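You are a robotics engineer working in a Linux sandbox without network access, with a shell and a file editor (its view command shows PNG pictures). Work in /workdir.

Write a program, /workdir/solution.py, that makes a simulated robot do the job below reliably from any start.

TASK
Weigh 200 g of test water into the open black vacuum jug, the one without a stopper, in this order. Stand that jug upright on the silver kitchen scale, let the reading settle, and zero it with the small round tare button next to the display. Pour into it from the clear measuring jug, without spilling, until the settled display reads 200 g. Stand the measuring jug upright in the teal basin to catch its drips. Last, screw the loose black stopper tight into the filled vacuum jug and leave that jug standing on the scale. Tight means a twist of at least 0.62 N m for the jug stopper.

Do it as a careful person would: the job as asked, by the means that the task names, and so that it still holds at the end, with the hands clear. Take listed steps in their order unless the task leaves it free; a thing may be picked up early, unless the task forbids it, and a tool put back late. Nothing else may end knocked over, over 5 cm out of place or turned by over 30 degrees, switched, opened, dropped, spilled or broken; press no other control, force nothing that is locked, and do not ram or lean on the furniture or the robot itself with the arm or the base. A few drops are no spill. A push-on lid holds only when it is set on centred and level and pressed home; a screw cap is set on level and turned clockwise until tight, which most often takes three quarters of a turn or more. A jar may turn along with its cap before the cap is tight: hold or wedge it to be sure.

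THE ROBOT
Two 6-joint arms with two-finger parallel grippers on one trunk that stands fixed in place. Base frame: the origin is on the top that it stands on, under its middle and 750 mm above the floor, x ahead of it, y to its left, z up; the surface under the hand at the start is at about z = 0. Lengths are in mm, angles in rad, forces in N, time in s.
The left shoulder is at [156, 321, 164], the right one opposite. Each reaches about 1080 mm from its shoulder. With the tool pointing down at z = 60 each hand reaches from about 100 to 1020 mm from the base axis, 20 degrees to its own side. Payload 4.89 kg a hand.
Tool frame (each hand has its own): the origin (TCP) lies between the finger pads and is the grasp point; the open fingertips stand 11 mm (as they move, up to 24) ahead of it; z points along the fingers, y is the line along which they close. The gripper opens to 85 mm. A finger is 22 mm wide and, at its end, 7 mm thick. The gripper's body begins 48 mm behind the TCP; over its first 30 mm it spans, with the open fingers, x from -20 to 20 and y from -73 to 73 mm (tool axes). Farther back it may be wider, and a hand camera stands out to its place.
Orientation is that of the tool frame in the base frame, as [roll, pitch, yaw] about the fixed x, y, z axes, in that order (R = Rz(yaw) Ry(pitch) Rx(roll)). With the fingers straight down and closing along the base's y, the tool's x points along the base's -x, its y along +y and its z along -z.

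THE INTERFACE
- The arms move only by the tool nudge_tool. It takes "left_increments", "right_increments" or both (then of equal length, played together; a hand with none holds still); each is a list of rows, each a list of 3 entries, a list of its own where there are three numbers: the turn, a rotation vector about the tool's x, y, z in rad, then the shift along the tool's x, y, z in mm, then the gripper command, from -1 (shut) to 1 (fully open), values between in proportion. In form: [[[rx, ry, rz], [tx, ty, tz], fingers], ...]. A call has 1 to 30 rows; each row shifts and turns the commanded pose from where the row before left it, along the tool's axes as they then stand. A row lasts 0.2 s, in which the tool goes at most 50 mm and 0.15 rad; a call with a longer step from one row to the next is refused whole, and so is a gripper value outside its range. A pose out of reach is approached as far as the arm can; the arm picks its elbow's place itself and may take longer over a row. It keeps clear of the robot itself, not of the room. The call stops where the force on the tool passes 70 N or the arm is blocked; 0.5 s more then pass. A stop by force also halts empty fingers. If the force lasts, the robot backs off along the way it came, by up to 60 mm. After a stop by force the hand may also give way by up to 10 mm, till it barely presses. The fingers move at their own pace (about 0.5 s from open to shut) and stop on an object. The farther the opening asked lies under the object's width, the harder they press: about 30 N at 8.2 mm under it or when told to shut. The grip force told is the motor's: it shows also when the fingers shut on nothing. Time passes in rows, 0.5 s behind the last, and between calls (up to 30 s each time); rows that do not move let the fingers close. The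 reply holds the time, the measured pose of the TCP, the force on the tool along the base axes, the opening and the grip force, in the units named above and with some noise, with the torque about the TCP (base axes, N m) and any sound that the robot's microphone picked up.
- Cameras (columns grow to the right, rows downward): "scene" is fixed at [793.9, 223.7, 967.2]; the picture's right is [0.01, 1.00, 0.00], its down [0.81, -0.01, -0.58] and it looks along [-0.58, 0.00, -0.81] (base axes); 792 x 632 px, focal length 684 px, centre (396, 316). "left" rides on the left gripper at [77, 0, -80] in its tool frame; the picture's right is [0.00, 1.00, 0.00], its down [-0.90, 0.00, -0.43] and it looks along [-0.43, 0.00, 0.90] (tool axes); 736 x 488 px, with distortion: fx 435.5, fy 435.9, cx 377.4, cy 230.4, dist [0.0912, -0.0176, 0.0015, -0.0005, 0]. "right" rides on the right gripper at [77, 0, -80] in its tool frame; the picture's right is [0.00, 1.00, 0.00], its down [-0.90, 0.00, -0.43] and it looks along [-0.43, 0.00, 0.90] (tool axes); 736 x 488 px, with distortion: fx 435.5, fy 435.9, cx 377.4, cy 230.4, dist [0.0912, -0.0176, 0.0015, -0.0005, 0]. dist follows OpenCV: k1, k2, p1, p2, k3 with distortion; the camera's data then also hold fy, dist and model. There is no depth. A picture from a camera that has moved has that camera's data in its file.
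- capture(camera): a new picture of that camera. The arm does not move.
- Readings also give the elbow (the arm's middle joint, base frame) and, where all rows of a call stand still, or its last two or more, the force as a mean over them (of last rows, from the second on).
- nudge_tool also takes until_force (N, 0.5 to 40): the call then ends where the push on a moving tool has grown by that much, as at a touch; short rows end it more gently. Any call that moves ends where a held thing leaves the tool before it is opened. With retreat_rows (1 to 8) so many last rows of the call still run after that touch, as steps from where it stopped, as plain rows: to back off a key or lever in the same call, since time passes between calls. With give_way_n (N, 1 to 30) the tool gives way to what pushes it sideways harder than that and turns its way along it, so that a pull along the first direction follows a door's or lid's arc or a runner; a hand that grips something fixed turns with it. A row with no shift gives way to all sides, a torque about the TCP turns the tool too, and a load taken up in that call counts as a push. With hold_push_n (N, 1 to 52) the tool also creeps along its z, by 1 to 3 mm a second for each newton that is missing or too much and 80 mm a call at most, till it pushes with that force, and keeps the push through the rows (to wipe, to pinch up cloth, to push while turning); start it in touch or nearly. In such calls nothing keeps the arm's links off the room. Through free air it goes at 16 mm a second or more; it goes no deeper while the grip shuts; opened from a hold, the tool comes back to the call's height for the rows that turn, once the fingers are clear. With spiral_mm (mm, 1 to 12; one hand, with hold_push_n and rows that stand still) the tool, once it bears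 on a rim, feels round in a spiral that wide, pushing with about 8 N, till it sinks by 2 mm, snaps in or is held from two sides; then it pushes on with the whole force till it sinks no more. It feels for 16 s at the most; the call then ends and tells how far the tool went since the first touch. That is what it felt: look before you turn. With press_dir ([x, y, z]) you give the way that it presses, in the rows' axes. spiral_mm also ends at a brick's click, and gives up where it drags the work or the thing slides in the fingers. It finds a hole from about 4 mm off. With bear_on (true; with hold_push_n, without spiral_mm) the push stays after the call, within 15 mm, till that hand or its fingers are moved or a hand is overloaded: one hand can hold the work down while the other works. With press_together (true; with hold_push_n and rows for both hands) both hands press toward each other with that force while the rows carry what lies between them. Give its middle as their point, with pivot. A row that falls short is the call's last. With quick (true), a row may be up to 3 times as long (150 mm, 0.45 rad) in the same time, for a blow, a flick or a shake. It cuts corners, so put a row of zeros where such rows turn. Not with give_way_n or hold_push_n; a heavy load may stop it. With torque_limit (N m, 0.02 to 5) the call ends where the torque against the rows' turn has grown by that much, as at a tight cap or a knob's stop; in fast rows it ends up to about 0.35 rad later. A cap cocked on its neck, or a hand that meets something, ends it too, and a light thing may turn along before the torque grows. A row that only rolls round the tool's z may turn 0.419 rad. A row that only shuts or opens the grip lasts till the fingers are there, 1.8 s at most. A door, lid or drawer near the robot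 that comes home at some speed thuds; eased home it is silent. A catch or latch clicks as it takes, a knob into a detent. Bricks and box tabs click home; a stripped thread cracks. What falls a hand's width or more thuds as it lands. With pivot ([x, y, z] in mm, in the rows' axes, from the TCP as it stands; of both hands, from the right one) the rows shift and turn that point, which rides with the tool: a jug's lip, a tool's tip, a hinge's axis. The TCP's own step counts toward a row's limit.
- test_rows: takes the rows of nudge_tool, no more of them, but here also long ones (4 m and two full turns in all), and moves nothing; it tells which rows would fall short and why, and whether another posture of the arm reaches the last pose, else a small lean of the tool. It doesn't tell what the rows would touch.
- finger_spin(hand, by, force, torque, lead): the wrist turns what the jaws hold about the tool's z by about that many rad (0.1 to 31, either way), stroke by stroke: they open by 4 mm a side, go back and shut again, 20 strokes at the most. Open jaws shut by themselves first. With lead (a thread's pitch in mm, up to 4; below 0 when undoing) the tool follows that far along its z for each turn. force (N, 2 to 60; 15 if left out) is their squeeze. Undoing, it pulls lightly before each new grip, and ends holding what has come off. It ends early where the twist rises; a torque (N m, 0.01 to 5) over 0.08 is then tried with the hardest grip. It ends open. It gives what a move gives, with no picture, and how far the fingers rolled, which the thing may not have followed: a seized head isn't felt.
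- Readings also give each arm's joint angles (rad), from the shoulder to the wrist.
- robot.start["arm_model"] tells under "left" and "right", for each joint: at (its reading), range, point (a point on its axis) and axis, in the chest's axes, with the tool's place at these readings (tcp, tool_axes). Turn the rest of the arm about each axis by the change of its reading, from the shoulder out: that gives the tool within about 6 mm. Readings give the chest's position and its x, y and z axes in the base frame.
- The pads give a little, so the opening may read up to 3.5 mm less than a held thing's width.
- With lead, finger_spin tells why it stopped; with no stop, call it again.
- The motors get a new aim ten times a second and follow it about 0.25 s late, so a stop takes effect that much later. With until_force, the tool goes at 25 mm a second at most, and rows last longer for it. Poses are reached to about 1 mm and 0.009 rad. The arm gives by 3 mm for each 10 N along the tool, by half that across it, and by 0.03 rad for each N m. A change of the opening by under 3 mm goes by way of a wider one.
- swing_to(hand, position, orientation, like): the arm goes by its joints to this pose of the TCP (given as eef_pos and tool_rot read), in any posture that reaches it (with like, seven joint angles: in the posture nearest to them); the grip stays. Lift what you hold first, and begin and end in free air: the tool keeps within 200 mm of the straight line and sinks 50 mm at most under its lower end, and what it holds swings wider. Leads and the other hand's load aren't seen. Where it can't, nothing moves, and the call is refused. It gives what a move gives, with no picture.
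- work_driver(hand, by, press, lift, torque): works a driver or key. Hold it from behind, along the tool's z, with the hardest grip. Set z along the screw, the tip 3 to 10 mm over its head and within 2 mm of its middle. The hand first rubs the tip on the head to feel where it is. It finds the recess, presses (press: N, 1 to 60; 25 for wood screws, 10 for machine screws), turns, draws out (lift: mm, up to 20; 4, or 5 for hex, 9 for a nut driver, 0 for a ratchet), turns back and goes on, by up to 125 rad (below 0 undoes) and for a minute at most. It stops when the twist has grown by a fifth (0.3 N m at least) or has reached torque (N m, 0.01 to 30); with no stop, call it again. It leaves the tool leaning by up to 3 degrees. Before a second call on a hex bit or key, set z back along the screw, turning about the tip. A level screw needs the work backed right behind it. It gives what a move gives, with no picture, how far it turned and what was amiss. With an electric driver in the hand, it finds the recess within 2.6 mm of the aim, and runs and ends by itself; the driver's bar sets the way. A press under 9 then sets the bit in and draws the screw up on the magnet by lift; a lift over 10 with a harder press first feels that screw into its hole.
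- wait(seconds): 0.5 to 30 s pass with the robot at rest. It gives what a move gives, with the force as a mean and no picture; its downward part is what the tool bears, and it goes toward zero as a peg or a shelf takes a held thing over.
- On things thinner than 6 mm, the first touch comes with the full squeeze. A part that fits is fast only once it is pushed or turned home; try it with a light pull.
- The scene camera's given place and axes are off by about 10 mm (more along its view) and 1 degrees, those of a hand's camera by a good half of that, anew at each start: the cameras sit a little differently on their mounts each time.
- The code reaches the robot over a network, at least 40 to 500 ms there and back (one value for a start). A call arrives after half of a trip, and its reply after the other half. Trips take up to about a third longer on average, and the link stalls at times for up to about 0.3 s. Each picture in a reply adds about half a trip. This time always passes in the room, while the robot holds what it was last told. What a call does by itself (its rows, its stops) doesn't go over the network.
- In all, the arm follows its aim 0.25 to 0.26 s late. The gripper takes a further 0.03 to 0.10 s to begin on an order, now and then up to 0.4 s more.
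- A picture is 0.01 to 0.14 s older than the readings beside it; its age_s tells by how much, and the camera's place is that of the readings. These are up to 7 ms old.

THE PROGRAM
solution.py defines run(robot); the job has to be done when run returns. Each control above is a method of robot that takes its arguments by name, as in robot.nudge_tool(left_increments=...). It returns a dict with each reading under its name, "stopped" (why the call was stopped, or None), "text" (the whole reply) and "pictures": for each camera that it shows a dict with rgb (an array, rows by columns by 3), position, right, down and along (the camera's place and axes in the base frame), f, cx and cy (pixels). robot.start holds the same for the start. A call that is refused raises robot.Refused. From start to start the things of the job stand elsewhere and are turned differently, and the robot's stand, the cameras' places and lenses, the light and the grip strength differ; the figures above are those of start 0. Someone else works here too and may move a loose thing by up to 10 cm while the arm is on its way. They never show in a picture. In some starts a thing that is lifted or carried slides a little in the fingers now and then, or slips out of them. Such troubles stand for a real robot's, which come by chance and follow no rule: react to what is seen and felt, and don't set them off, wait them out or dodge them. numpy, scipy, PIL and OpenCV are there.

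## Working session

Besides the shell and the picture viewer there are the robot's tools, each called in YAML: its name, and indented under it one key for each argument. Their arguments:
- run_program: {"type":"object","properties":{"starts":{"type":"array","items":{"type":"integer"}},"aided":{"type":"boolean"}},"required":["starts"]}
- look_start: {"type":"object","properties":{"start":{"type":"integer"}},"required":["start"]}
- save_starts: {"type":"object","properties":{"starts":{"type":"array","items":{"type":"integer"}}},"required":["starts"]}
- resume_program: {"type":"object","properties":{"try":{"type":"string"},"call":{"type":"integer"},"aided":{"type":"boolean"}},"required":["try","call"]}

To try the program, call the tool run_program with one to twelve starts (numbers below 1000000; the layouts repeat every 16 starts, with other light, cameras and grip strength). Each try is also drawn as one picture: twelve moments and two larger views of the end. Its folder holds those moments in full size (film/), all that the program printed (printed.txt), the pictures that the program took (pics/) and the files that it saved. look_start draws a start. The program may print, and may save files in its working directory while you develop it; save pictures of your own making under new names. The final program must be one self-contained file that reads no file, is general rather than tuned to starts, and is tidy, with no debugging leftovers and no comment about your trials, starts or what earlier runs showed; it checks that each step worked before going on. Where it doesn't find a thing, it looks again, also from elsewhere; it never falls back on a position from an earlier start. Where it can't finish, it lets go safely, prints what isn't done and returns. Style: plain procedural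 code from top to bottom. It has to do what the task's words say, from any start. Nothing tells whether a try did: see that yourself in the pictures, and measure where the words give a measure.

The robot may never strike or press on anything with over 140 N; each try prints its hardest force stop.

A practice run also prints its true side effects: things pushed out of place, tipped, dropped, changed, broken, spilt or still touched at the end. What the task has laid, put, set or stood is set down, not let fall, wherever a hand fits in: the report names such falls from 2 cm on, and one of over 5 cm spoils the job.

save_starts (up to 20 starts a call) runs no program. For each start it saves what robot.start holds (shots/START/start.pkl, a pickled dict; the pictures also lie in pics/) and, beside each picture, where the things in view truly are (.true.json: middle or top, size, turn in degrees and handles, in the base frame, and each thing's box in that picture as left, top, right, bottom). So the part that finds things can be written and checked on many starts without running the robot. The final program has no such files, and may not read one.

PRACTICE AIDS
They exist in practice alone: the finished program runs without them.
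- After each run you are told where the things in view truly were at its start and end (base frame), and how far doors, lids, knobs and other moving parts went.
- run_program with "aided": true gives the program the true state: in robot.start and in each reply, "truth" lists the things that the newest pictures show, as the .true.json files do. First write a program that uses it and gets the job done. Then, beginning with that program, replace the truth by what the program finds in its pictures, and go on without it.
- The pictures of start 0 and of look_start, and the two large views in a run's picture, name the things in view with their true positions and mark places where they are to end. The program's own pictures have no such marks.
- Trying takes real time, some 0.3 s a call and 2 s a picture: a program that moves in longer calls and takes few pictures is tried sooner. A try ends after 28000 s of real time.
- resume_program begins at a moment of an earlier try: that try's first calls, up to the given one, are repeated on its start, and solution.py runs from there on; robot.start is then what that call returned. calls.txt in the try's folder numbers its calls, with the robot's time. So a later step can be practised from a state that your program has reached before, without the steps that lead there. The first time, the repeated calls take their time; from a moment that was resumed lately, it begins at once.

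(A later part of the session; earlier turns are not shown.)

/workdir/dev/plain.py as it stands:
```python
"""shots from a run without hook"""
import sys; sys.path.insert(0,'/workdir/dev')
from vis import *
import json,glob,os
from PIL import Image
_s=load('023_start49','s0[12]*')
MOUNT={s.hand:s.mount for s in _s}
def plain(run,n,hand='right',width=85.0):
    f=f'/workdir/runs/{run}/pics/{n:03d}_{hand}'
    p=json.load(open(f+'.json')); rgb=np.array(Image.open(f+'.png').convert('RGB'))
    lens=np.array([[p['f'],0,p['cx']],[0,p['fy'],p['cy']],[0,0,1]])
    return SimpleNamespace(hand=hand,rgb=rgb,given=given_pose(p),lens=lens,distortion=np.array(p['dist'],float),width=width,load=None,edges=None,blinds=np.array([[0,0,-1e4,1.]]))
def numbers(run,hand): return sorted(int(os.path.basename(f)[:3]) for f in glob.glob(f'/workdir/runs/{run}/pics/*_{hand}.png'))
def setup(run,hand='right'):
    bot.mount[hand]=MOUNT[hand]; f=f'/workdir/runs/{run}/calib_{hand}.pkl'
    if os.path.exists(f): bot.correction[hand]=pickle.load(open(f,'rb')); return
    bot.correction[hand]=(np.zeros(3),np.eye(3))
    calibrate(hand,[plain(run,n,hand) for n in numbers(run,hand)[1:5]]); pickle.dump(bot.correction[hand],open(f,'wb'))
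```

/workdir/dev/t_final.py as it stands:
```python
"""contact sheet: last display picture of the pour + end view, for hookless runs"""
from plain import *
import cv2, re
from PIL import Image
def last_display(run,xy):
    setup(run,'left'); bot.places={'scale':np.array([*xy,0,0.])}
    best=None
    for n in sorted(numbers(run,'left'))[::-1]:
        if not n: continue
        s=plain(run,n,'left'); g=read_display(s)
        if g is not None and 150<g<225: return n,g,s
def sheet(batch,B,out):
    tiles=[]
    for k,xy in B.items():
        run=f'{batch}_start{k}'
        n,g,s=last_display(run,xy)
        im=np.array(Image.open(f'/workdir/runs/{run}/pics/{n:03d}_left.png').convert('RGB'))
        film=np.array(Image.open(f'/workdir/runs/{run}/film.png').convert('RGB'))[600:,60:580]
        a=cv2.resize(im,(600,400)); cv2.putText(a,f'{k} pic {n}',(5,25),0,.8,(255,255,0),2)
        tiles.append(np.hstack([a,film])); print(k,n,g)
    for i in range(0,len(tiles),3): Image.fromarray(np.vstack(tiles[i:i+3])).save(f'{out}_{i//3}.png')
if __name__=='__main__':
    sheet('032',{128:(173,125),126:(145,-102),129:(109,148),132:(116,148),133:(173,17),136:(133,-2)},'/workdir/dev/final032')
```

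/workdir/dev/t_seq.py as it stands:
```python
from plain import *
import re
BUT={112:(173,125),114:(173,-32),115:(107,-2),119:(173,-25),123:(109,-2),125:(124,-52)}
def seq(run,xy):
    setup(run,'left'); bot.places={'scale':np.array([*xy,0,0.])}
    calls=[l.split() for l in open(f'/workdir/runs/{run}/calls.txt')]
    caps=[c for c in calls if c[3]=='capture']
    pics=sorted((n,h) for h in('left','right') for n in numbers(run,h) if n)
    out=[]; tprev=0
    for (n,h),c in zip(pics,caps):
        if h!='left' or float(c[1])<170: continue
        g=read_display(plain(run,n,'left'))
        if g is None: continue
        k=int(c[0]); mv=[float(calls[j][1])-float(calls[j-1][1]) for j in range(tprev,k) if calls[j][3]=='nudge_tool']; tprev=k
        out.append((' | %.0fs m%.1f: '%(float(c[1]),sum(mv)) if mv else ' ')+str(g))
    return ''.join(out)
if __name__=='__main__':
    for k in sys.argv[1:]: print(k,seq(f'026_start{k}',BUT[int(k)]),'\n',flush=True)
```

```bash
cd /workdir; cat > dev/t_seq2.py <<'EOF'
from t_seq import *
import sys
B={165:(173,17),172:(99,148),174:(145,-102),175:(78,148)}
for k in map(int,sys.argv[1:]): print(k,seq(f'036_start{k}',B[k])[-330:],'\n',flush=True)
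EOF
cd dev; (python3 t_seq2.py 165 172 > /tmp/q1.txt 2>&1 & python3 t_seq2.py 174 175 > /tmp/q2.txt 2>&1; wait); cat /tmp/q1.txt /tmp/q2.txt
python3 - <<'EOF'
from t_final import *
sheet('035',{160:(173,125),161:(109,148),163:(107,-2),164:(116,148),168:(133,-2),170:(173,80)},'/workdir/dev/final035')
sheet('036',{165:(173,17),172:(99,148),174:(145,-102),175:(78,148)},'/workdir/dev/final036')
ims=[np.array(Image.open(f'/workdir/dev/{n}.png')) for n in ('final035_0','final035_1','final036_0','final036_1')]
Image.fromarray(np.hstack(ims[:2])).save('/workdir/dev/final035_all.png')
Image.fromarray(np.vstack(ims[2:])).save('/workdir/dev/final036_all.png')
EOF
ls ../runs/036_start175; tail -45 ../runs/036_start175/calls.txt | tr '\n' ';'; echo; tail -45 ../runs/036_start172/calls.txt | tr '\n' ';'; echo; grep -il "stopper" ../runs/*start{15,31,47,79,143}/* 2>/dev/null; grep -h "turn q7" ../runs/*_start{31,47,79}/log.txt 2>/dev/null | tail -22
```

```text
165 2 192 | 427s m6.5: 192 192 192 | 438s m6.5: 192 192 192 | 450s m6.9: 194 194 194 | 461s m6.6: 194 194 194 | 472s m6.8: 196 196 196 | 482s m5.6: 196 196 196 | 493s m5.9: 197 197 197 | 503s m5.4: 197 197 197 | 513s m5.6: 197 197 197 | 523s m5.4: 199 199 199 | 532s m4.5: 199 199 199 | 542s m4.6: 200 200 200 | 552s m6.9: 200 200 200 

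172 5 195 | 483s m6.3: 196 196 196 | 493s m5.6: 196 196 196 | 504s m5.9: 197 197 197 | 515s m5.6: 197 197 197 | 525s m5.5: 199 199 199 | 535s m4.8: 199 199 199 | 545s m5.1: 199 199 199 | 555s m5.1: 199 199 199 | 565s m5.0: 199 199 199 | 575s m5.1: 199 199 199 | 585s m5.0: 199 199 199 | 595s m5.0: 200 200 200 | 607s m7.0: 200 200 200 

174 4 194 | 516s m6.8: 194 194 194 | 528s m6.7: 196 196 196 | 539s m5.8: 197 197 197 | 550s m5.6: 197 197 197 | 560s m5.4: 198 198 198 | 571s m5.0: 198 198 198 | 581s m5.1: 198 198 198 | 592s m5.2: 199 199 199 | 601s m4.5: 199 199 199 | 611s m4.8: 199 199 199 | 621s m4.7: 199 199 199 | 631s m4.8: 200 200 200 | 643s m7.1: 200 200 200 

175 4 194 | 370s m6.0: 194 194 194 | 379s m6.3: 195 195 195 | 388s m5.9: 196 196 196 | 397s m5.7: 197 197 197 | 405s m5.0: 198 198 198 | 413s m4.6: 198 198 198 | 420s m4.5: 198 198 198 | 428s m4.7: 199 199 199 | 436s m4.2: 199 199 199 | 443s m4.2: 199 199 199 | 450s m4.2: 199 199 199 | 458s m4.4: 200 200 200 | 467s m6.4: 200 200 200 

160 499 200
161 409 200
163 406 200
164 391 200
168 438 200
170 408 200
165 400 200
172 430 200
174 444 200
175 411 200
calib_left.pkl
calls.txt
film
film.png
pics
printed.txt
solution.py
464 611.7 s nudge_tool;465 612.8 s wait;466 614.2 s nudge_tool;467 615.5 s wait;468 615.5 s capture;469 618.2 s nudge_tool;470 619.2 s wait;471 620.0 s nudge_tool;472 621.0 s wait;473 621.8 s nudge_tool;474 622.8 s wait;475 623.6 s nudge_tool;476 625.2 s nudge_tool;477 627.8 s nudge_tool;478 630.4 s nudge_tool;479 632.9 s nudge_tool;480 635.6 s nudge_tool;481 638.1 s nudge_tool;482 640.7 s nudge_tool;483 641.5 s nudge_tool;484 642.6 s nudge_tool;485 643.7 s nudge_tool;486 650.2 s nudge_tool;487 651.7 s nudge_tool;488 652.8 s wait;489 653.5 s nudge_tool;490 654.6 s wait;491 656.3 s nudge_tool;492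 658.8 s nudge_tool;493 661.4 s nudge_tool;494 664.0 s nudge_tool;495 666.2 s nudge_tool;496 669.1 s nudge_tool;497 669.8 s nudge_tool;498 671.4 s nudge_tool;499 672.4 s nudge_tool;500 673.7 s nudge_tool;501 675.3 s nudge_tool;502 676.5 s nudge_tool;503 676.6 s test_rows;504 683.2 s nudge_tool;505 685.9 s nudge_tool;506 687.2 s wait;507 687.2 s capture;508 689.1 s nudge_tool;
475 765.6 s wait;476 769.2 s nudge_tool;477 770.5 s wait;478 772.1 s nudge_tool;479 773.6 s wait;480 773.9 s capture;481 776.9 s nudge_tool;482 778.2 s wait;483 779.2 s nudge_tool;484 780.5 s wait;485 782.1 s nudge_tool;486 784.9 s nudge_tool;487 787.8 s nudge_tool;488 790.6 s nudge_tool;489 793.4 s nudge_tool;490 796.2 s nudge_tool;491 799.0 s nudge_tool;492 800.0 s nudge_tool;493 801.4 s nudge_tool;494 802.6 s nudge_tool;495 809.4 s nudge_tool;496 811.1 s nudge_tool;497 812.4 s wait;498 813.4 s nudge_tool;499 814.7 s wait;500 815.8 s nudge_tool;501 817.1 s wait;502 819.0 s nudge_tool;503 821.8 s nudge_tool;504 824.7 s nudge_tool;505 827.5 s nudge_tool;506 830.1 s nudge_tool;507 832.7 s nudge_tool;508 834.5 s nudge_tool;509 836.7 s nudge_tool;510 837.9 s nudge_tool;511 839.3 s nudge_tool;512 841.1 s nudge_tool;513 842.5 s nudge_tool;514 842.9 s test_rows;515 849.7 s nudge_tool;516 852.7 s nudge_tool;517 854.2 s wait;518 854.5 s capture;519 856.7 s nudge_tool;
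../runs/017_start31/log.txt
../runs/017_start31/s006_r_overview_survey.pkl
../runs/017_start31/s009_r_overview_survey.pkl
../runs/017_start31/s012_r_overview_survey.pkl
../runs/017_start31/s016_r_overview_survey.pkl
../runs/017_start31/s020_l_overview_survey.pkl
../runs/017_start31/s023_l_overview_survey.pkl
../runs/017_start31/s026_l_overview_survey.pkl
../runs/017_start31/s030_l_overview_survey.pkl
../runs/017_start31/s035_l_find_scale.pkl
../runs/017_start31/s038_l_find_scale.pkl
../runs/017_start31/s041_l_find_jug.pkl
../runs/017_start31/s044_l_find_jug.pkl
../runs/017_start31/s048_l_confirm_jug.pkl
../runs/017_start31/s060_r_confirm_scale.pkl
../runs/017_start31/s069_l_confirm_jug.pkl
../runs/017_start31/s073_l_face_display_zero_scale.pkl
../runs/017_start31/s074_l_grams_shown_settled_grams.pkl
../runs/017_start31/s076_l_grams_shown_settled_grams.pkl
../runs/017_start31/s078_l_grams_shown_settled_grams.pkl
../runs/017_start31/s083_l_confirm_scale.pkl
../runs/017_start31/s095_l_face_display_zero_scale.pkl
../runs/017_start31/s096_l_grams_shown_settled_grams.pkl
../runs/017_start31/s098_l_grams_shown_settled_grams.pkl
../runs/017_start31/s1000_l_grams_shown_flow_until_slow.pkl
../runs/017_start31/s1001_r_check_load_re_aim.pkl
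../runs/017_start31/s1004_l_grams_shown_flow_until_slow.pkl
../runs/017_start31/s1005_r_check_load_re_aim.pkl
../runs/017_start31/s1008_l_grams_shown_flow_until_slow.pkl
../runs/017_start31/s1009_r_check_load_re_aim.pkl
../runs/017_start31/s100_l_grams_shown_settled_grams.pkl
../runs/017_start31/s1012_l_grams_shown_flow_until_slow.pkl
../runs/017_start31/s1013_r_check_load_re_aim.pkl
../runs/017_start31/s1016_l_grams_shown_flow_until_slow.pkl
../runs/017_start31/s1017_r_check_load_re_aim.pkl
../runs/017_start31/s1020_l_grams_shown_flow_until_slow.pkl
../runs/017_start31/s1021_r_check_load_re_aim.pkl
../runs/017_start31/s1024_l_grams_shown_flow_until_slow.pkl
../runs/017_start31/s1025_r_check_load_re_aim.pkl
../runs/017_start31/s1028_l_grams_shown_flow_until_slow.pkl
../runs/017_start31/s1029_r_check_load_re_aim.pkl
../runs/017_start31/s1032_l_grams_shown_flow_until_slow.pkl
../runs/017_start31/s1033_r_check_load_re_aim.pkl
../runs/017_start31/s1036_l_grams_shown_flow_until_slow.pkl
../runs/017_start31/s1037_r_check_load_re_aim.pkl
../runs/017_start31/s1040_l_grams_shown_flow_until_slow.pkl
../runs/017_start31/s1041_r_check_load_re_aim.pkl
../runs/017_start31/s1044_l_grams_shown_flow_until_slow.pkl
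../runs/017_start31/s1045_r_check_load_re_aim.pkl
../runs/017_start31/s1048_l_grams_shown_flow_until_slow.pkl
../runs/017_start31/s1049_r_check_load_re_aim.pkl
../runs/017_start31/s1052_l_grams_shown_flow_until_slow.pkl
../runs/017_start31/s1053_r_check_load_re_aim.pkl
../runs/017_start31/s1056_l_grams_shown_flow_until_slow.pkl
../runs/017_start31/s1057_r_check_load_re_aim.pkl
../runs/017_start31/s105_r_find_measure.pkl
../runs/017_start31/s1060_l_grams_shown_flow_until_slow.pkl
../runs/017_start31/s1061_r_check_load_re_aim.pkl
../runs/017_start31/s1064_l_grams_shown_flow_until_slow.pkl
../runs/017_start31/s1065_r_check_load_re_aim.pkl
../runs/017_start31/s1068_l_grams_shown_flow_until_slow.pkl
../runs/017_start31/s1069_r_check_load_re_aim.pkl
../runs/017_start31/s1072_l_grams_shown_flow_until_slow.pkl
../runs/017_start31/s1073_r_check_load_re_aim.pkl
../runs/017_start31/s1076_l_grams_shown_flow_until_slow.pkl
../runs/017_start31/s1077_r_check_load_re_aim.pkl
../runs/017_start31/s1080_l_grams_shown_flow_until_slow.pkl
../runs/017_start31/s1081_r_check_load_re_aim.pkl
../runs/017_start31/s1084_l_grams_shown_flow_until_slow.pkl
../runs/017_start31/s1085_r_check_load_re_aim.pkl
../runs/017_start31/s1088_l_grams_shown_flow_until_slow.pkl
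../runs/017_start31/s1089_r_check_load_re_aim.pkl
../runs/017_start31/s108_r_find_measure.pkl
../runs/017_start31/s1092_l_grams_shown_flow_until_slow.pkl
../runs/017_start31/s1093_r_check_load_re_aim.pkl
../runs/017_start31/s1096_l_grams_shown_flow_until_slow.pkl
../runs/017_start31/s1097_r_check_load_re_aim.pkl
../runs/017_start31/s1100_l_grams_shown_flow_until_slow.pkl
../runs/017_start31/s1101_r_check_load_re_aim.pkl
../runs/017_start31/s1104_l_grams_shown_flow_until_slow.pkl
../runs/017_start31/s1105_r_check_load_re_aim.pkl
../runs/017_start31/s1108_l_grams_shown_flow_until_slow.pkl
../runs/017_start31/s1109_r_check_load_re_aim.pkl
../runs/017_start31/s1112_l_grams_shown_flow_until_slow.pkl
../runs/017_start31/s1113_r_check_load_re_aim.pkl
../runs/017_start31/s1116_l_grams_shown_flow_until_slow.pkl
../runs/017_start31/s1117_r_check_load_re_aim.pkl
../runs/017_start31/s111_l_face_display_pour.pkl
../runs/017_start31/s1120_l_grams_shown_flow_until_slow.pkl
../runs/017_start31/s1121_r_check_load_re_aim.pkl
../runs/017_start31/s1124_l_grams_shown_flow_until_slow.pkl
../runs/017_start31/s1125_r_check_load_re_aim.pkl
../runs/017_start31/s1128_l_grams_shown_flow_until_slow.pkl
../runs/017_start31/s1129_r_check_load_re_aim.pkl
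../runs/017_start31/s112_l_grams_shown_settled_grams.pkl
../runs/017_start31/s1132_l_grams_shown_flow_until_slow.pkl
../runs/017_start31/s1133_r_check_load_re_aim.pkl
../runs/017_start31/s1136_l_grams_shown_flow_until_slow.pkl
../runs/017_start31/s1137_r_check_load_re_aim.pkl
../runs/017_start31/s1140_l_grams_shown_flow_until_slow.pkl
../runs/017_start31/s1141_r_check_load_re_aim.pkl
../runs/017_start31/s1144_l_grams_shown_flow_until_slow.pkl
../runs/017_start31/s1145_r_check_load_re_aim.pkl
../runs/017_start31/s1148_l_grams_shown_flow_until_slow.pkl
../runs/017_start31/s1149_r_check_load_re_aim.pkl
../runs/017_start31/s114_l_grams_shown_settled_grams.pkl
../runs/017_start31/s1152_l_grams_shown_flow_until_slow.pkl
../runs/017_start31/s1153_r_check_load_re_aim.pkl
../runs/017_start31/s1156_l_grams_shown_flow_until_slow.pkl
../runs/017_start31/s1157_r_check_load_re_aim.pkl
../runs/017_start31/s1160_l_grams_shown_flow_until_slow.pkl
../runs/017_start31/s1161_r_check_load_re_aim.pkl
../runs/017_start31/s1164_l_grams_shown_flow_until_slow.pkl
../runs/017_start31/s1165_r_check_load_re_aim.pkl
../runs/017_start31/s1168_l_grams_shown_flow_until_slow.pkl
../runs/017_start31/s1169_r_check_load_re_aim.pkl
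../runs/017_start31/s116_l_grams_shown_settled_grams.pkl
../runs/017_start31/s1172_l_grams_shown_flow_until_slow.pkl
../runs/017_start31/s1173_r_check_load_re_aim.pkl
../runs/017_start31/s1176_l_grams_shown_flow_until_slow.pkl
../runs/017_start31/s1177_r_check_load_re_aim.pkl
../runs/017_start31/s1180_l_grams_shown_flow_until_slow.pkl
../runs/017_start31/s1181_r_check_load_re_aim.pkl
../runs/017_start31/s1184_l_grams_shown_flow_until_slow.pkl
../runs/017_start31/s1185_r_check_load_re_aim.pkl
../runs/017_start31/s1188_l_grams_shown_flow_until_slow.pkl
../runs/017_start31/s1189_r_check_load_re_aim.pkl
../runs/017_start31/s1192_l_grams_shown_flow_until_slow.pkl
../runs/017_start31/s1193_r_check_load_re_aim.pkl
../runs/017_start31/s1196_l_grams_shown_flow_until_slow.pkl
../runs/017_start31/s1197_r_check_load_re_aim.pkl
../runs/017_start31/s119_r_confirm_measure.pkl
../runs/017_start31/s1200_l_grams_shown_flow_until_slow.pkl
../runs/017_start31/s1201_r_check_load_re_aim.pkl
../runs/017_start31/s1204_l_grams_shown_flow_until_slow.pkl
../runs/017_start31/s1205_r_check_load_re_aim.pkl
../runs/017_start31/s1208_l_grams_shown_flow_until_slow.pkl
../runs/017_start31/s1209_r_check_load_re_aim.pkl
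../runs/017_start31/s1212_l_grams_shown_flow_until_slow.pkl
../runs/017_start31/s1213_r_check_load_re_aim.pkl
../runs/017_start31/s1216_l_grams_shown_flow_until_slow.pkl
../runs/017_start31/s1217_r_check_load_re_aim.pkl
../runs/017_start31/s1220_l_grams_shown_flow_until_slow.pkl
../runs/017_start31/s1221_r_check_load_re_aim.pkl
../runs/017_start31/s1224_l_grams_shown_flow_until_slow.pkl
../runs/017_start31/s1225_r_check_load_re_aim.pkl
../runs/017_start31/s1228_l_grams_shown_flow_until_slow.pkl
../runs/017_start31/s1229_r_check_load_re_aim.pkl
../runs/017_start31/s1232_l_grams_shown_flow_until_slow.pkl
../runs/017_start31/s1233_r_check_load_re_aim.pkl
../runs/017_start31/s1236_l_grams_shown_flow_until_slow.pkl
../runs/017_start31/s1237_r_check_load_re_aim.pkl
../runs/017_start31/s1240_l_grams_shown_flow_until_slow.pkl
../runs/017_start31/s1241_r_check_load_re_aim.pkl
../runs/017_start31/s1244_l_grams_shown_flow_until_slow.pkl
../runs/017_start31/s1245_r_check_load_re_aim.pkl
../runs/017_start31/s1248_l_grams_shown_flow_until_slow.pkl
../runs/017_start31/s1249_r_check_load_re_aim.pkl
../runs/017_start31/s1252_l_grams_shown_flow_until_slow.pkl
../runs/017_start31/s1253_r_check_load_re_aim.pkl
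../runs/017_start31/s1256_l_grams_shown_flow_until_slow.pkl
../runs/017_start31/s1257_r_check_load_re_aim.pkl
../runs/017_start31/s1260_l_grams_shown_flow_until_slow.pkl
../runs/017_start31/s1261_r_check_load_re_aim.pkl
../runs/017_start31/s1264_l_grams_shown_flow_until_slow.pkl
../runs/017_start31/s1265_r_check_load_re_aim.pkl
../runs/017_start31/s1268_l_grams_shown_flow_until_slow.pkl
../runs/017_start31/s1269_r_check_load_re_aim.pkl
../runs/017_start31/s1272_l_grams_shown_flow_until_slow.pkl
../runs/017_start31/s1273_r_check_load_re_aim.pkl
../runs/017_start31/s1276_l_grams_shown_flow_until_slow.pkl
../runs/017_start31/s1277_r_check_load_re_aim.pkl
../runs/017_start31/s1280_l_grams_shown_flow_until_slow.pkl
../runs/017_start31/s1281_r_check_load_re_aim.pkl
../runs/017_start31/s1284_l_grams_shown_flow_until_slow.pkl
../runs/017_start31/s1285_r_check_load_re_aim.pkl
../runs/017_start31/s1288_l_grams_shown_flow_until_slow.pkl
../runs/017_start31/s1289_r_check_load_re_aim.pkl
../runs/017_start31/s1292_l_grams_shown_flow_until_slow.pkl
../runs/017_start31/s1293_r_check_load_re_aim.pkl
../runs/017_start31/s1296_l_grams_shown_flow_until_slow.pkl
../runs/017_start31/s1297_r_check_load_re_aim.pkl
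../runs/017_start31/s129_r_confirm_measure.pkl
../runs/017_start31/s1300_l_grams_shown_flow_until_slow.pkl
../runs/017_start31/s1301_r_check_load_re_aim.pkl
../runs/017_start31/s1304_l_grams_shown_flow_until_slow.pkl
../runs/017_start31/s1305_r_check_load_re_aim.pkl
../runs/017_start31/s1308_l_grams_shown_flow_until_slow.pkl
../runs/017_start31/s1317_r_check_load_clear_hands.pkl
../runs/017_start31/s136_r_check_load_take_measure.pkl
../runs/017_start31/s140_r_check_load_pour.pkl
../runs/017_start31/s142_l_confirm_scale.pkl
../runs/017_start31/s144_l_confirm_jug.pkl
../runs/017_start31/s152_r_check_load_re_aim.pkl
../runs/017_start31/s155_l_grams_shown_flow_until_slow.pkl
../runs/017_start31/s156_r_check_load_re_aim.pkl
../runs/017_start31/s159_l_grams_shown_flow_until_slow.pkl
../runs/017_start31/s160_r_check_load_re_aim.pkl
../runs/017_start31/s163_l_grams_shown_flow_until_slow.pkl
../runs/017_start31/s164_r_check_load_re_aim.pkl
../runs/017_start31/s167_l_grams_shown_flow_until_slow.pkl
../runs/017_start31/s168_r_check_load_re_aim.pkl
../runs/017_start31/s171_l_grams_shown_flow_until_slow.pkl
../runs/017_start31/s172_r_check_load_re_aim.pkl
../runs/017_start31/s175_l_grams_shown_flow_until_slow.pkl
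../runs/017_start31/s176_r_check_load_re_aim.pkl
../runs/017_start31/s179_l_grams_shown_flow_until_slow.pkl
../runs/017_start31/s180_r_check_load_re_aim.pkl
../runs/017_start31/s183_l_grams_shown_flow_until_slow.pkl
../runs/017_start31/s184_r_check_load_re_aim.pkl
../runs/017_start31/s187_l_grams_shown_flow_until_slow.pkl
../runs/017_start31/s188_r_check_load_re_aim.pkl
../runs/017_start31/s191_l_grams_shown_flow_until_slow.pkl
../runs/017_start31/s192_r_check_load_re_aim.pkl
< truncated lines 243-691 >
...m.pkl
../runs/022_start47/s305_l_grams_shown_watch_stream.pkl
../runs/022_start47/s307_l_grams_shown_watch_stream.pkl
../runs/022_start47/s309_l_grams_shown_settled_grams.pkl
../runs/022_start47/s311_l_grams_shown_settled_grams.pkl
../runs/022_start47/s313_l_grams_shown_settled_grams.pkl
../runs/022_start47/s314_r_check_load_re_aim.pkl
../runs/022_start47/s316_l_grams_shown_settled_grams.pkl
../runs/022_start47/s318_l_grams_shown_settled_grams.pkl
../runs/022_start47/s320_l_grams_shown_settled_grams.pkl
../runs/022_start47/s321_r_check_load_re_aim.pkl
../runs/022_start47/s323_l_grams_shown_settled_grams.pkl
../runs/022_start47/s325_l_grams_shown_settled_grams.pkl
../runs/022_start47/s327_l_grams_shown_settled_grams.pkl
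../runs/022_start47/s328_r_check_load_re_aim.pkl
../runs/022_start47/s330_l_grams_shown_settled_grams.pkl
../runs/022_start47/s332_l_grams_shown_settled_grams.pkl
../runs/022_start47/s334_l_grams_shown_settled_grams.pkl
../runs/022_start47/s335_r_check_load_re_aim.pkl
../runs/022_start47/s337_l_grams_shown_settled_grams.pkl
../runs/022_start47/s339_l_grams_shown_settled_grams.pkl
../runs/022_start47/s341_l_grams_shown_settled_grams.pkl
../runs/022_start47/s342_r_check_load_re_aim.pkl
../runs/022_start47/s344_l_grams_shown_settled_grams.pkl
../runs/022_start47/s346_l_grams_shown_settled_grams.pkl
../runs/022_start47/s348_l_grams_shown_settled_grams.pkl
../runs/022_start47/s349_r_check_load_re_aim.pkl
../runs/022_start47/s351_l_grams_shown_settled_grams.pkl
../runs/022_start47/s353_l_grams_shown_settled_grams.pkl
../runs/022_start47/s355_l_grams_shown_settled_grams.pkl
../runs/022_start47/s356_r_check_load_re_aim.pkl
../runs/022_start47/s358_l_grams_shown_settled_grams.pkl
../runs/022_start47/s360_l_grams_shown_settled_grams.pkl
../runs/022_start47/s362_l_grams_shown_settled_grams.pkl
../runs/022_start47/s363_r_check_load_re_aim.pkl
../runs/022_start47/s366_l_grams_shown_settled_grams.pkl
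../runs/022_start47/s368_l_grams_shown_settled_grams.pkl
../runs/022_start47/s370_l_grams_shown_settled_grams.pkl
../runs/022_start47/s371_r_check_load_re_aim.pkl
../runs/022_start47/s373_l_grams_shown_settled_grams.pkl
../runs/022_start47/s375_l_grams_shown_settled_grams.pkl
../runs/022_start47/s377_l_grams_shown_settled_grams.pkl
../runs/022_start47/s380_l_grams_shown_settled_grams.pkl
../runs/022_start47/s382_l_grams_shown_settled_grams.pkl
../runs/022_start47/s384_l_grams_shown_settled_grams.pkl
../runs/022_start47/s391_r_stand_measure_in_basin.pkl
../runs/022_start47/s392_r_check_load_stand_measure_in_basin.pkl
../runs/022_start47/s401_r_confirm_measure.pkl
../runs/022_start47/s409_r_overview_find.pkl
../runs/022_start47/s413_r_overview_find.pkl
../runs/022_start47/s417_r_overview_find.pkl
../runs/022_start47/s422_r_overview_find.pkl
../runs/022_start47/s434_r_overview_look_again.pkl
../runs/022_start47/s438_r_overview_look_again.pkl
../runs/022_start47/s442_r_overview_look_again.pkl
../runs/022_start47/s447_r_overview_look_again.pkl
../runs/022_start47/s453_l_overview_look_again.pkl
../runs/022_start47/s458_l_overview_look_again.pkl
../runs/022_start47/s467_r_find_jug.pkl
../runs/022_start47/s471_r_find_jug.pkl
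../runs/022_start47/s475_r_find_stopper.pkl
../runs/022_start47/s481_r_find_stopper.pkl
../runs/022_start47/s492_r_confirm_stopper.pkl
../runs/022_start47/s506_r_confirm_jug.pkl
../runs/022_start47/s534_l_confirm_jug.pkl
../runs/022_start47/s570_l_confirm_jug.pkl
../runs/022_start47/solution.py
../runs/023_start79/log.txt
../runs/023_start79/s007_r_overview_survey.pkl
../runs/023_start79/s011_r_overview_survey.pkl
../runs/023_start79/s015_r_overview_survey.pkl
../runs/023_start79/s020_r_overview_survey.pkl
../runs/023_start79/s026_l_overview_survey.pkl
../runs/023_start79/s030_l_overview_survey.pkl
../runs/023_start79/s034_l_overview_survey.pkl
../runs/023_start79/s039_l_overview_survey.pkl
../runs/023_start79/s046_l_find_scale.pkl
../runs/023_start79/s050_l_find_scale.pkl
../runs/023_start79/s055_l_find_jug.pkl
../runs/023_start79/s059_l_find_jug.pkl
../runs/023_start79/s065_l_confirm_jug.pkl
../runs/023_start79/s081_r_confirm_scale.pkl
../runs/023_start79/s083_r_check_load_stand_jug_on_scale.pkl
../runs/023_start79/s093_l_confirm_jug.pkl
../runs/023_start79/s099_l_face_display_stand_jug_on_scale.pkl
../runs/023_start79/s100_l_grams_shown_settled_grams.pkl
../runs/023_start79/s102_l_grams_shown_settled_grams.pkl
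../runs/023_start79/s104_l_grams_shown_settled_grams.pkl
../runs/023_start79/s112_l_confirm_scale.pkl
../runs/023_start79/s133_l_face_display_zero_scale.pkl
../runs/023_start79/s134_l_grams_shown_settled_grams.pkl
../runs/023_start79/s136_l_grams_shown_settled_grams.pkl
../runs/023_start79/s138_l_grams_shown_settled_grams.pkl
../runs/023_start79/s145_r_find_measure.pkl
../runs/023_start79/s149_r_find_measure.pkl
../runs/023_start79/s153_l_face_display_pour.pkl
../runs/023_start79/s154_l_grams_shown_settled_grams.pkl
../runs/023_start79/s156_l_grams_shown_settled_grams.pkl
../runs/023_start79/s158_l_grams_shown_settled_grams.pkl
../runs/023_start79/s162_r_confirm_measure.pkl
../runs/023_start79/s173_r_confirm_measure.pkl
../runs/023_start79/s180_r_check_load_take_measure.pkl
../runs/023_start79/s185_r_check_load_pour.pkl
../runs/023_start79/s187_l_confirm_scale.pkl
../runs/023_start79/s189_l_confirm_jug.pkl
../runs/023_start79/s199_l_grams_shown_settled_grams.pkl
../runs/023_start79/s201_l_grams_shown_settled_grams.pkl
../runs/023_start79/s203_l_grams_shown_settled_grams.pkl
../runs/023_start79/s204_r_check_load_re_aim.pkl
../runs/023_start79/s206_l_grams_shown_watch_stream.pkl
../runs/023_start79/s208_l_grams_shown_watch_stream.pkl
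../runs/023_start79/s209_r_check_load_re_aim.pkl
../runs/023_start79/s211_l_grams_shown_watch_stream.pkl
../runs/023_start79/s213_l_grams_shown_watch_stream.pkl
../runs/023_start79/s214_r_check_load_re_aim.pkl
../runs/023_start79/s216_l_grams_shown_watch_stream.pkl
../runs/023_start79/s218_l_grams_shown_watch_stream.pkl
../runs/023_start79/s219_r_check_load_re_aim.pkl
../runs/023_start79/s221_l_grams_shown_watch_stream.pkl
../runs/023_start79/s223_l_grams_shown_watch_stream.pkl
../runs/023_start79/s225_l_grams_shown_watch_stream.pkl
../runs/023_start79/s226_r_check_load_re_aim.pkl
../runs/023_start79/s228_l_grams_shown_watch_stream.pkl
../runs/023_start79/s230_l_grams_shown_watch_stream.pkl
../runs/023_start79/s232_l_grams_shown_watch_stream.pkl
../runs/023_start79/s234_l_grams_shown_watch_stream.pkl
../runs/023_start79/s235_r_check_load_re_aim.pkl
../runs/023_start79/s237_l_grams_shown_watch_stream.pkl
../runs/023_start79/s239_l_grams_shown_watch_stream.pkl
../runs/023_start79/s241_l_grams_shown_watch_stream.pkl
../runs/023_start79/s243_l_grams_shown_watch_stream.pkl
../runs/023_start79/s245_l_grams_shown_watch_stream.pkl
../runs/023_start79/s246_r_check_load_re_aim.pkl
../runs/023_start79/s248_l_grams_shown_watch_stream.pkl
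../runs/023_start79/s250_l_grams_shown_watch_stream.pkl
../runs/023_start79/s252_l_grams_shown_watch_stream.pkl
../runs/023_start79/s254_l_grams_shown_watch_stream.pkl
../runs/023_start79/s256_l_grams_shown_watch_stream.pkl
../runs/023_start79/s258_l_grams_shown_watch_stream.pkl
../runs/023_start79/s260_l_grams_shown_watch_stream.pkl
../runs/023_start79/s262_l_grams_shown_watch_stream.pkl
../runs/023_start79/s264_l_grams_shown_watch_stream.pkl
../runs/023_start79/s266_l_grams_shown_watch_stream.pkl
../runs/023_start79/s267_r_check_load_re_aim.pkl
../runs/023_start79/s269_l_grams_shown_watch_stream.pkl
../runs/023_start79/s271_l_grams_shown_watch_stream.pkl
../runs/023_start79/s273_l_grams_shown_watch_stream.pkl
../runs/023_start79/s275_l_grams_shown_watch_stream.pkl
../runs/023_start79/s277_l_grams_shown_watch_stream.pkl
../runs/023_start79/s279_l_grams_shown_settled_grams.pkl
../runs/023_start79/s281_l_grams_shown_settled_grams.pkl
../runs/023_start79/s283_l_grams_shown_settled_grams.pkl
../runs/023_start79/s284_r_check_load_re_aim.pkl
../runs/023_start79/s286_l_grams_shown_settled_grams.pkl
../runs/023_start79/s288_l_grams_shown_settled_grams.pkl
../runs/023_start79/s290_l_grams_shown_settled_grams.pkl
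../runs/023_start79/s291_r_check_load_re_aim.pkl
../runs/023_start79/s293_l_grams_shown_settled_grams.pkl
../runs/023_start79/s295_l_grams_shown_settled_grams.pkl
../runs/023_start79/s297_l_grams_shown_settled_grams.pkl
../runs/023_start79/s298_r_check_load_re_aim.pkl
../runs/023_start79/s300_l_grams_shown_settled_grams.pkl
../runs/023_start79/s302_l_grams_shown_settled_grams.pkl
../runs/023_start79/s304_l_grams_shown_settled_grams.pkl
../runs/023_start79/s305_r_check_load_re_aim.pkl
../runs/023_start79/s307_l_grams_shown_settled_grams.pkl
../runs/023_start79/s309_l_grams_shown_settled_grams.pkl
../runs/023_start79/s311_l_grams_shown_settled_grams.pkl
../runs/023_start79/s312_r_check_load_re_aim.pkl
../runs/023_start79/s314_l_grams_shown_settled_grams.pkl
../runs/023_start79/s316_l_grams_shown_settled_grams.pkl
../runs/023_start79/s318_l_grams_shown_settled_grams.pkl
../runs/023_start79/s319_r_check_load_re_aim.pkl
../runs/023_start79/s321_l_grams_shown_settled_grams.pkl
../runs/023_start79/s323_l_grams_shown_settled_grams.pkl
../runs/023_start79/s325_l_grams_shown_settled_grams.pkl
../runs/023_start79/s326_r_check_load_re_aim.pkl
../runs/023_start79/s328_l_grams_shown_settled_grams.pkl
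../runs/023_start79/s330_l_grams_shown_settled_grams.pkl
../runs/023_start79/s332_l_grams_shown_settled_grams.pkl
../runs/023_start79/s333_r_check_load_re_aim.pkl
../runs/023_start79/s335_l_grams_shown_settled_grams.pkl
../runs/023_start79/s337_l_grams_shown_settled_grams.pkl
../runs/023_start79/s339_l_grams_shown_settled_grams.pkl
../runs/023_start79/s340_r_check_load_re_aim.pkl
../runs/023_start79/s342_l_grams_shown_settled_grams.pkl
../runs/023_start79/s344_l_grams_shown_settled_grams.pkl
../runs/023_start79/s346_l_grams_shown_settled_grams.pkl
../runs/023_start79/s347_r_check_load_re_aim.pkl
../runs/023_start79/s349_l_grams_shown_settled_grams.pkl
../runs/023_start79/s351_l_grams_shown_settled_grams.pkl
../runs/023_start79/s353_l_grams_shown_settled_grams.pkl
../runs/023_start79/s354_r_check_load_re_aim.pkl
../runs/023_start79/s356_l_grams_shown_settled_grams.pkl
../runs/023_start79/s358_l_grams_shown_settled_grams.pkl
../runs/023_start79/s360_l_grams_shown_settled_grams.pkl
../runs/023_start79/s361_r_check_load_re_aim.pkl
../runs/023_start79/s363_l_grams_shown_settled_grams.pkl
../runs/023_start79/s365_l_grams_shown_settled_grams.pkl
../runs/023_start79/s367_l_grams_shown_settled_grams.pkl
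../runs/023_start79/s368_r_check_load_re_aim.pkl
../runs/023_start79/s370_l_grams_shown_settled_grams.pkl
../runs/023_start79/s372_l_grams_shown_settled_grams.pkl
../runs/023_start79/s374_l_grams_shown_settled_grams.pkl
../runs/023_start79/s375_r_check_load_re_aim.pkl
../runs/023_start79/s377_l_grams_shown_settled_grams.pkl
../runs/023_start79/s379_l_grams_shown_settled_grams.pkl
../runs/023_start79/s381_l_grams_shown_settled_grams.pkl
../runs/023_start79/s382_r_check_load_re_aim.pkl
../runs/023_start79/s384_l_grams_shown_settled_grams.pkl
../runs/023_start79/s386_l_grams_shown_settled_grams.pkl
../runs/023_start79/s388_l_grams_shown_settled_grams.pkl
../runs/023_start79/s389_r_check_load_re_aim.pkl
../runs/023_start79/s391_l_grams_shown_settled_grams.pkl
../runs/023_start79/s393_l_grams_shown_settled_grams.pkl
../runs/023_start79/s395_l_grams_shown_settled_grams.pkl
../runs/023_start79/s398_l_grams_shown_settled_grams.pkl
../runs/023_start79/s400_l_grams_shown_settled_grams.pkl
../runs/023_start79/s402_l_grams_shown_settled_grams.pkl
../runs/023_start79/s409_r_stand_measure_in_basin.pkl
../runs/023_start79/s410_r_check_load_stand_measure_in_basin.pkl
../runs/023_start79/s419_r_confirm_measure.pkl
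../runs/023_start79/s428_r_find_jug.pkl
../runs/023_start79/s432_r_find_jug.pkl
../runs/023_start79/s436_r_find_stopper.pkl
../runs/023_start79/s442_r_find_stopper.pkl
../runs/023_start79/s453_r_confirm_stopper.pkl
../runs/023_start79/s467_r_confirm_jug.pkl
../runs/023_start79/s493_l_confirm_stopper.pkl
../runs/023_start79/s531_l_confirm_jug.pkl
../runs/023_start79/solution.py
../runs/033_start143/solution.py
540 772s turn q7 1.86 [  0.83  -0.31 -10.8 ] [2.4 1.  7.4] [0.03 0.12 0.07] R [-0.6 -0.1 -0.9] [-0.05  0.01  0.04] lim 0.88
541 774s turn q7 1.22 [  0.83  -0.51 -11.2 ] [5.6 0.2 6.8] [ 0.03 -0.05  0.04] R [-2.2 -0.9  1. ] [ 0.    0.09 -0.09] lim 0.78
542 777s turn q7 0.58 [  1.23  -0.91 -11.5 ] [2.1 0.9 7. ] [ 0.05 -0.09  0.07] R [-1.5 -1.   0.2] [ 0.   -0.03 -0.04] lim 0.81
543 780s turn q7 -0.07 [  1.13  -1.11 -11.9 ] [ 3.  -2.9  7.4] [ 0.01 -0.16  0.09] R [-1.4 -1.1  0.6] [ 0.    0.03 -0.05] lim 0.78
544 782s turn q7 -0.70 [  0.63  -1.21 -12.3 ] [ 1.7 -3.4  7.3] [ 0.04 -0.11  0.08] R [-2.5 -0.3  0.1] [ 0.    0.05 -0.05] lim 0.76
545 785s turn q7 -1.34 [  0.13  -1.11 -12.7 ] [ 1.6 -4.2  7.4] [ 0.01 -0.14  0.1 ] R [-2.8  0.   0.3] [-0.04  0.04 -0.08] lim 0.77
555 804s turn q7 1.87 [  0.63   0.09 -12.9 ] [2.4 1.2 7.9] [0.02 0.09 0.06] R [-0.2 -0.1  0.7] [-0.06  0.04 -0.05] lim 0.89
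556 806s turn q7 1.23 [  0.93  -0.21 -13.3 ] [2.  0.6 7.4] [0.08 0.08 0.07] R [-0.3  0.1 -0.2] [-0.05  0.03 -0.08] lim 0.79
557 809s turn q7 0.58 [  1.43  -0.41 -13.8 ] [2.1 0.5 8. ] [0.02 0.03 0.09] R [-0.9 -0.1  0.3] [-0.01  0.02 -0.1 ] lim 0.78
558 811s turn q7 0.23 [  0.53   0.19 -14.  ] [ 0.3 -1.6 -0.8] [-0.01 -0.01 -0.21] R [-0.8  0.9  0.5] [0.04 0.09 0.09] lim 0.76
559 814s turn q7 0.12 [  0.93   1.39 -14.  ] [0.8 1.3 0.8] [-0.02 -0.03 -0.07] R [-1.2  0.  -0.2] [ 0.03 -0.05 -0.05] lim 1.06
499 755s turn q7 1.87 [ -0.13   0.38 -11.3 ] [3.  1.3 4. ] [-0.2   0.02  0.03] R [-0.5  0.   1.7] [-0.04  0.03  0.07] lim 0.85
500 757s turn q7 1.22 [ -0.03   0.48 -11.7 ] [-1.8  0.8  8. ] [0.02 0.09 0.1 ] R [-0.5 -1.  -0.4] [-0.09  0.   -0.1 ] lim 0.82
501 760s turn q7 0.58 [ -0.03   0.58 -12.1 ] [2.6 0.1 5.3] [ 0.01 -0.01  0.07] R [-0.3 -0.3 -0.2] [ 0.    0.03 -0.1 ] lim 0.75
502 763s turn q7 -0.07 [ -0.13   0.48 -12.7 ] [2.2 0.6 8.2] [-0.01  0.03  0.12] R [ 0.2 -1.  -0.7] [-0.09 -0.06 -0.1 ] lim 0.78
503 766s turn q7 -0.70 [ -0.03   0.48 -13.1 ] [-1.   1.   8.9] [0.   0.06 0.05] R [-1.  -0.8 -0.9] [-0.02 -0.11 -0.06] lim 0.73
504 768s turn q7 -1.34 [ -0.03   0.38 -13.5 ] [0.3 1.3 9. ] [0.05 0.09 0.03] R [ 1.5 -0.6  0.4] [-0.02  0.07 -0.02] lim 0.80
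516 789s turn q7 1.86 [  0.07   0.58 -13.4 ] [-5.7  0.8  5.7] [ 0.   -0.12  0.05] R [ 4.  -0.1  0.4] [-0.05  0.17 -0.11] lim 0.84
517 792s turn q7 1.22 [ -0.43   0.78 -13.6 ] [-6.1  1.1  9.2] [0.07 0.17 0.09] R [ 1.9 -0.7  0.8] [ 0.03 -0.11  0.01] lim 0.80
518 795s turn q7 0.57 [ -0.43   1.08 -14.  ] [-5.8  0.3  5.7] [0.05 0.03 0.1 ] R [ 3.4 -0.3 -0.2] [-0.06  0.05 -0.09] lim 0.76
519 797s turn q7 0.25 [  0.17   1.08 -14.  ] [ 0.5 -1.6 -0.2] [-0.01  0.06 -0.21] R [ 0.2  2.  -0.6] [-0.01  0.04  0.14] lim 0.75
520 800s turn q7 0.14 [  0.67   1.98 -14.3 ] [-0.2 -0.4 -0.1] [0.   0.   0.03] R [ 1.3 -0.1 -0.2] [-0.03 -0.02 -0.02] lim 1.06
```

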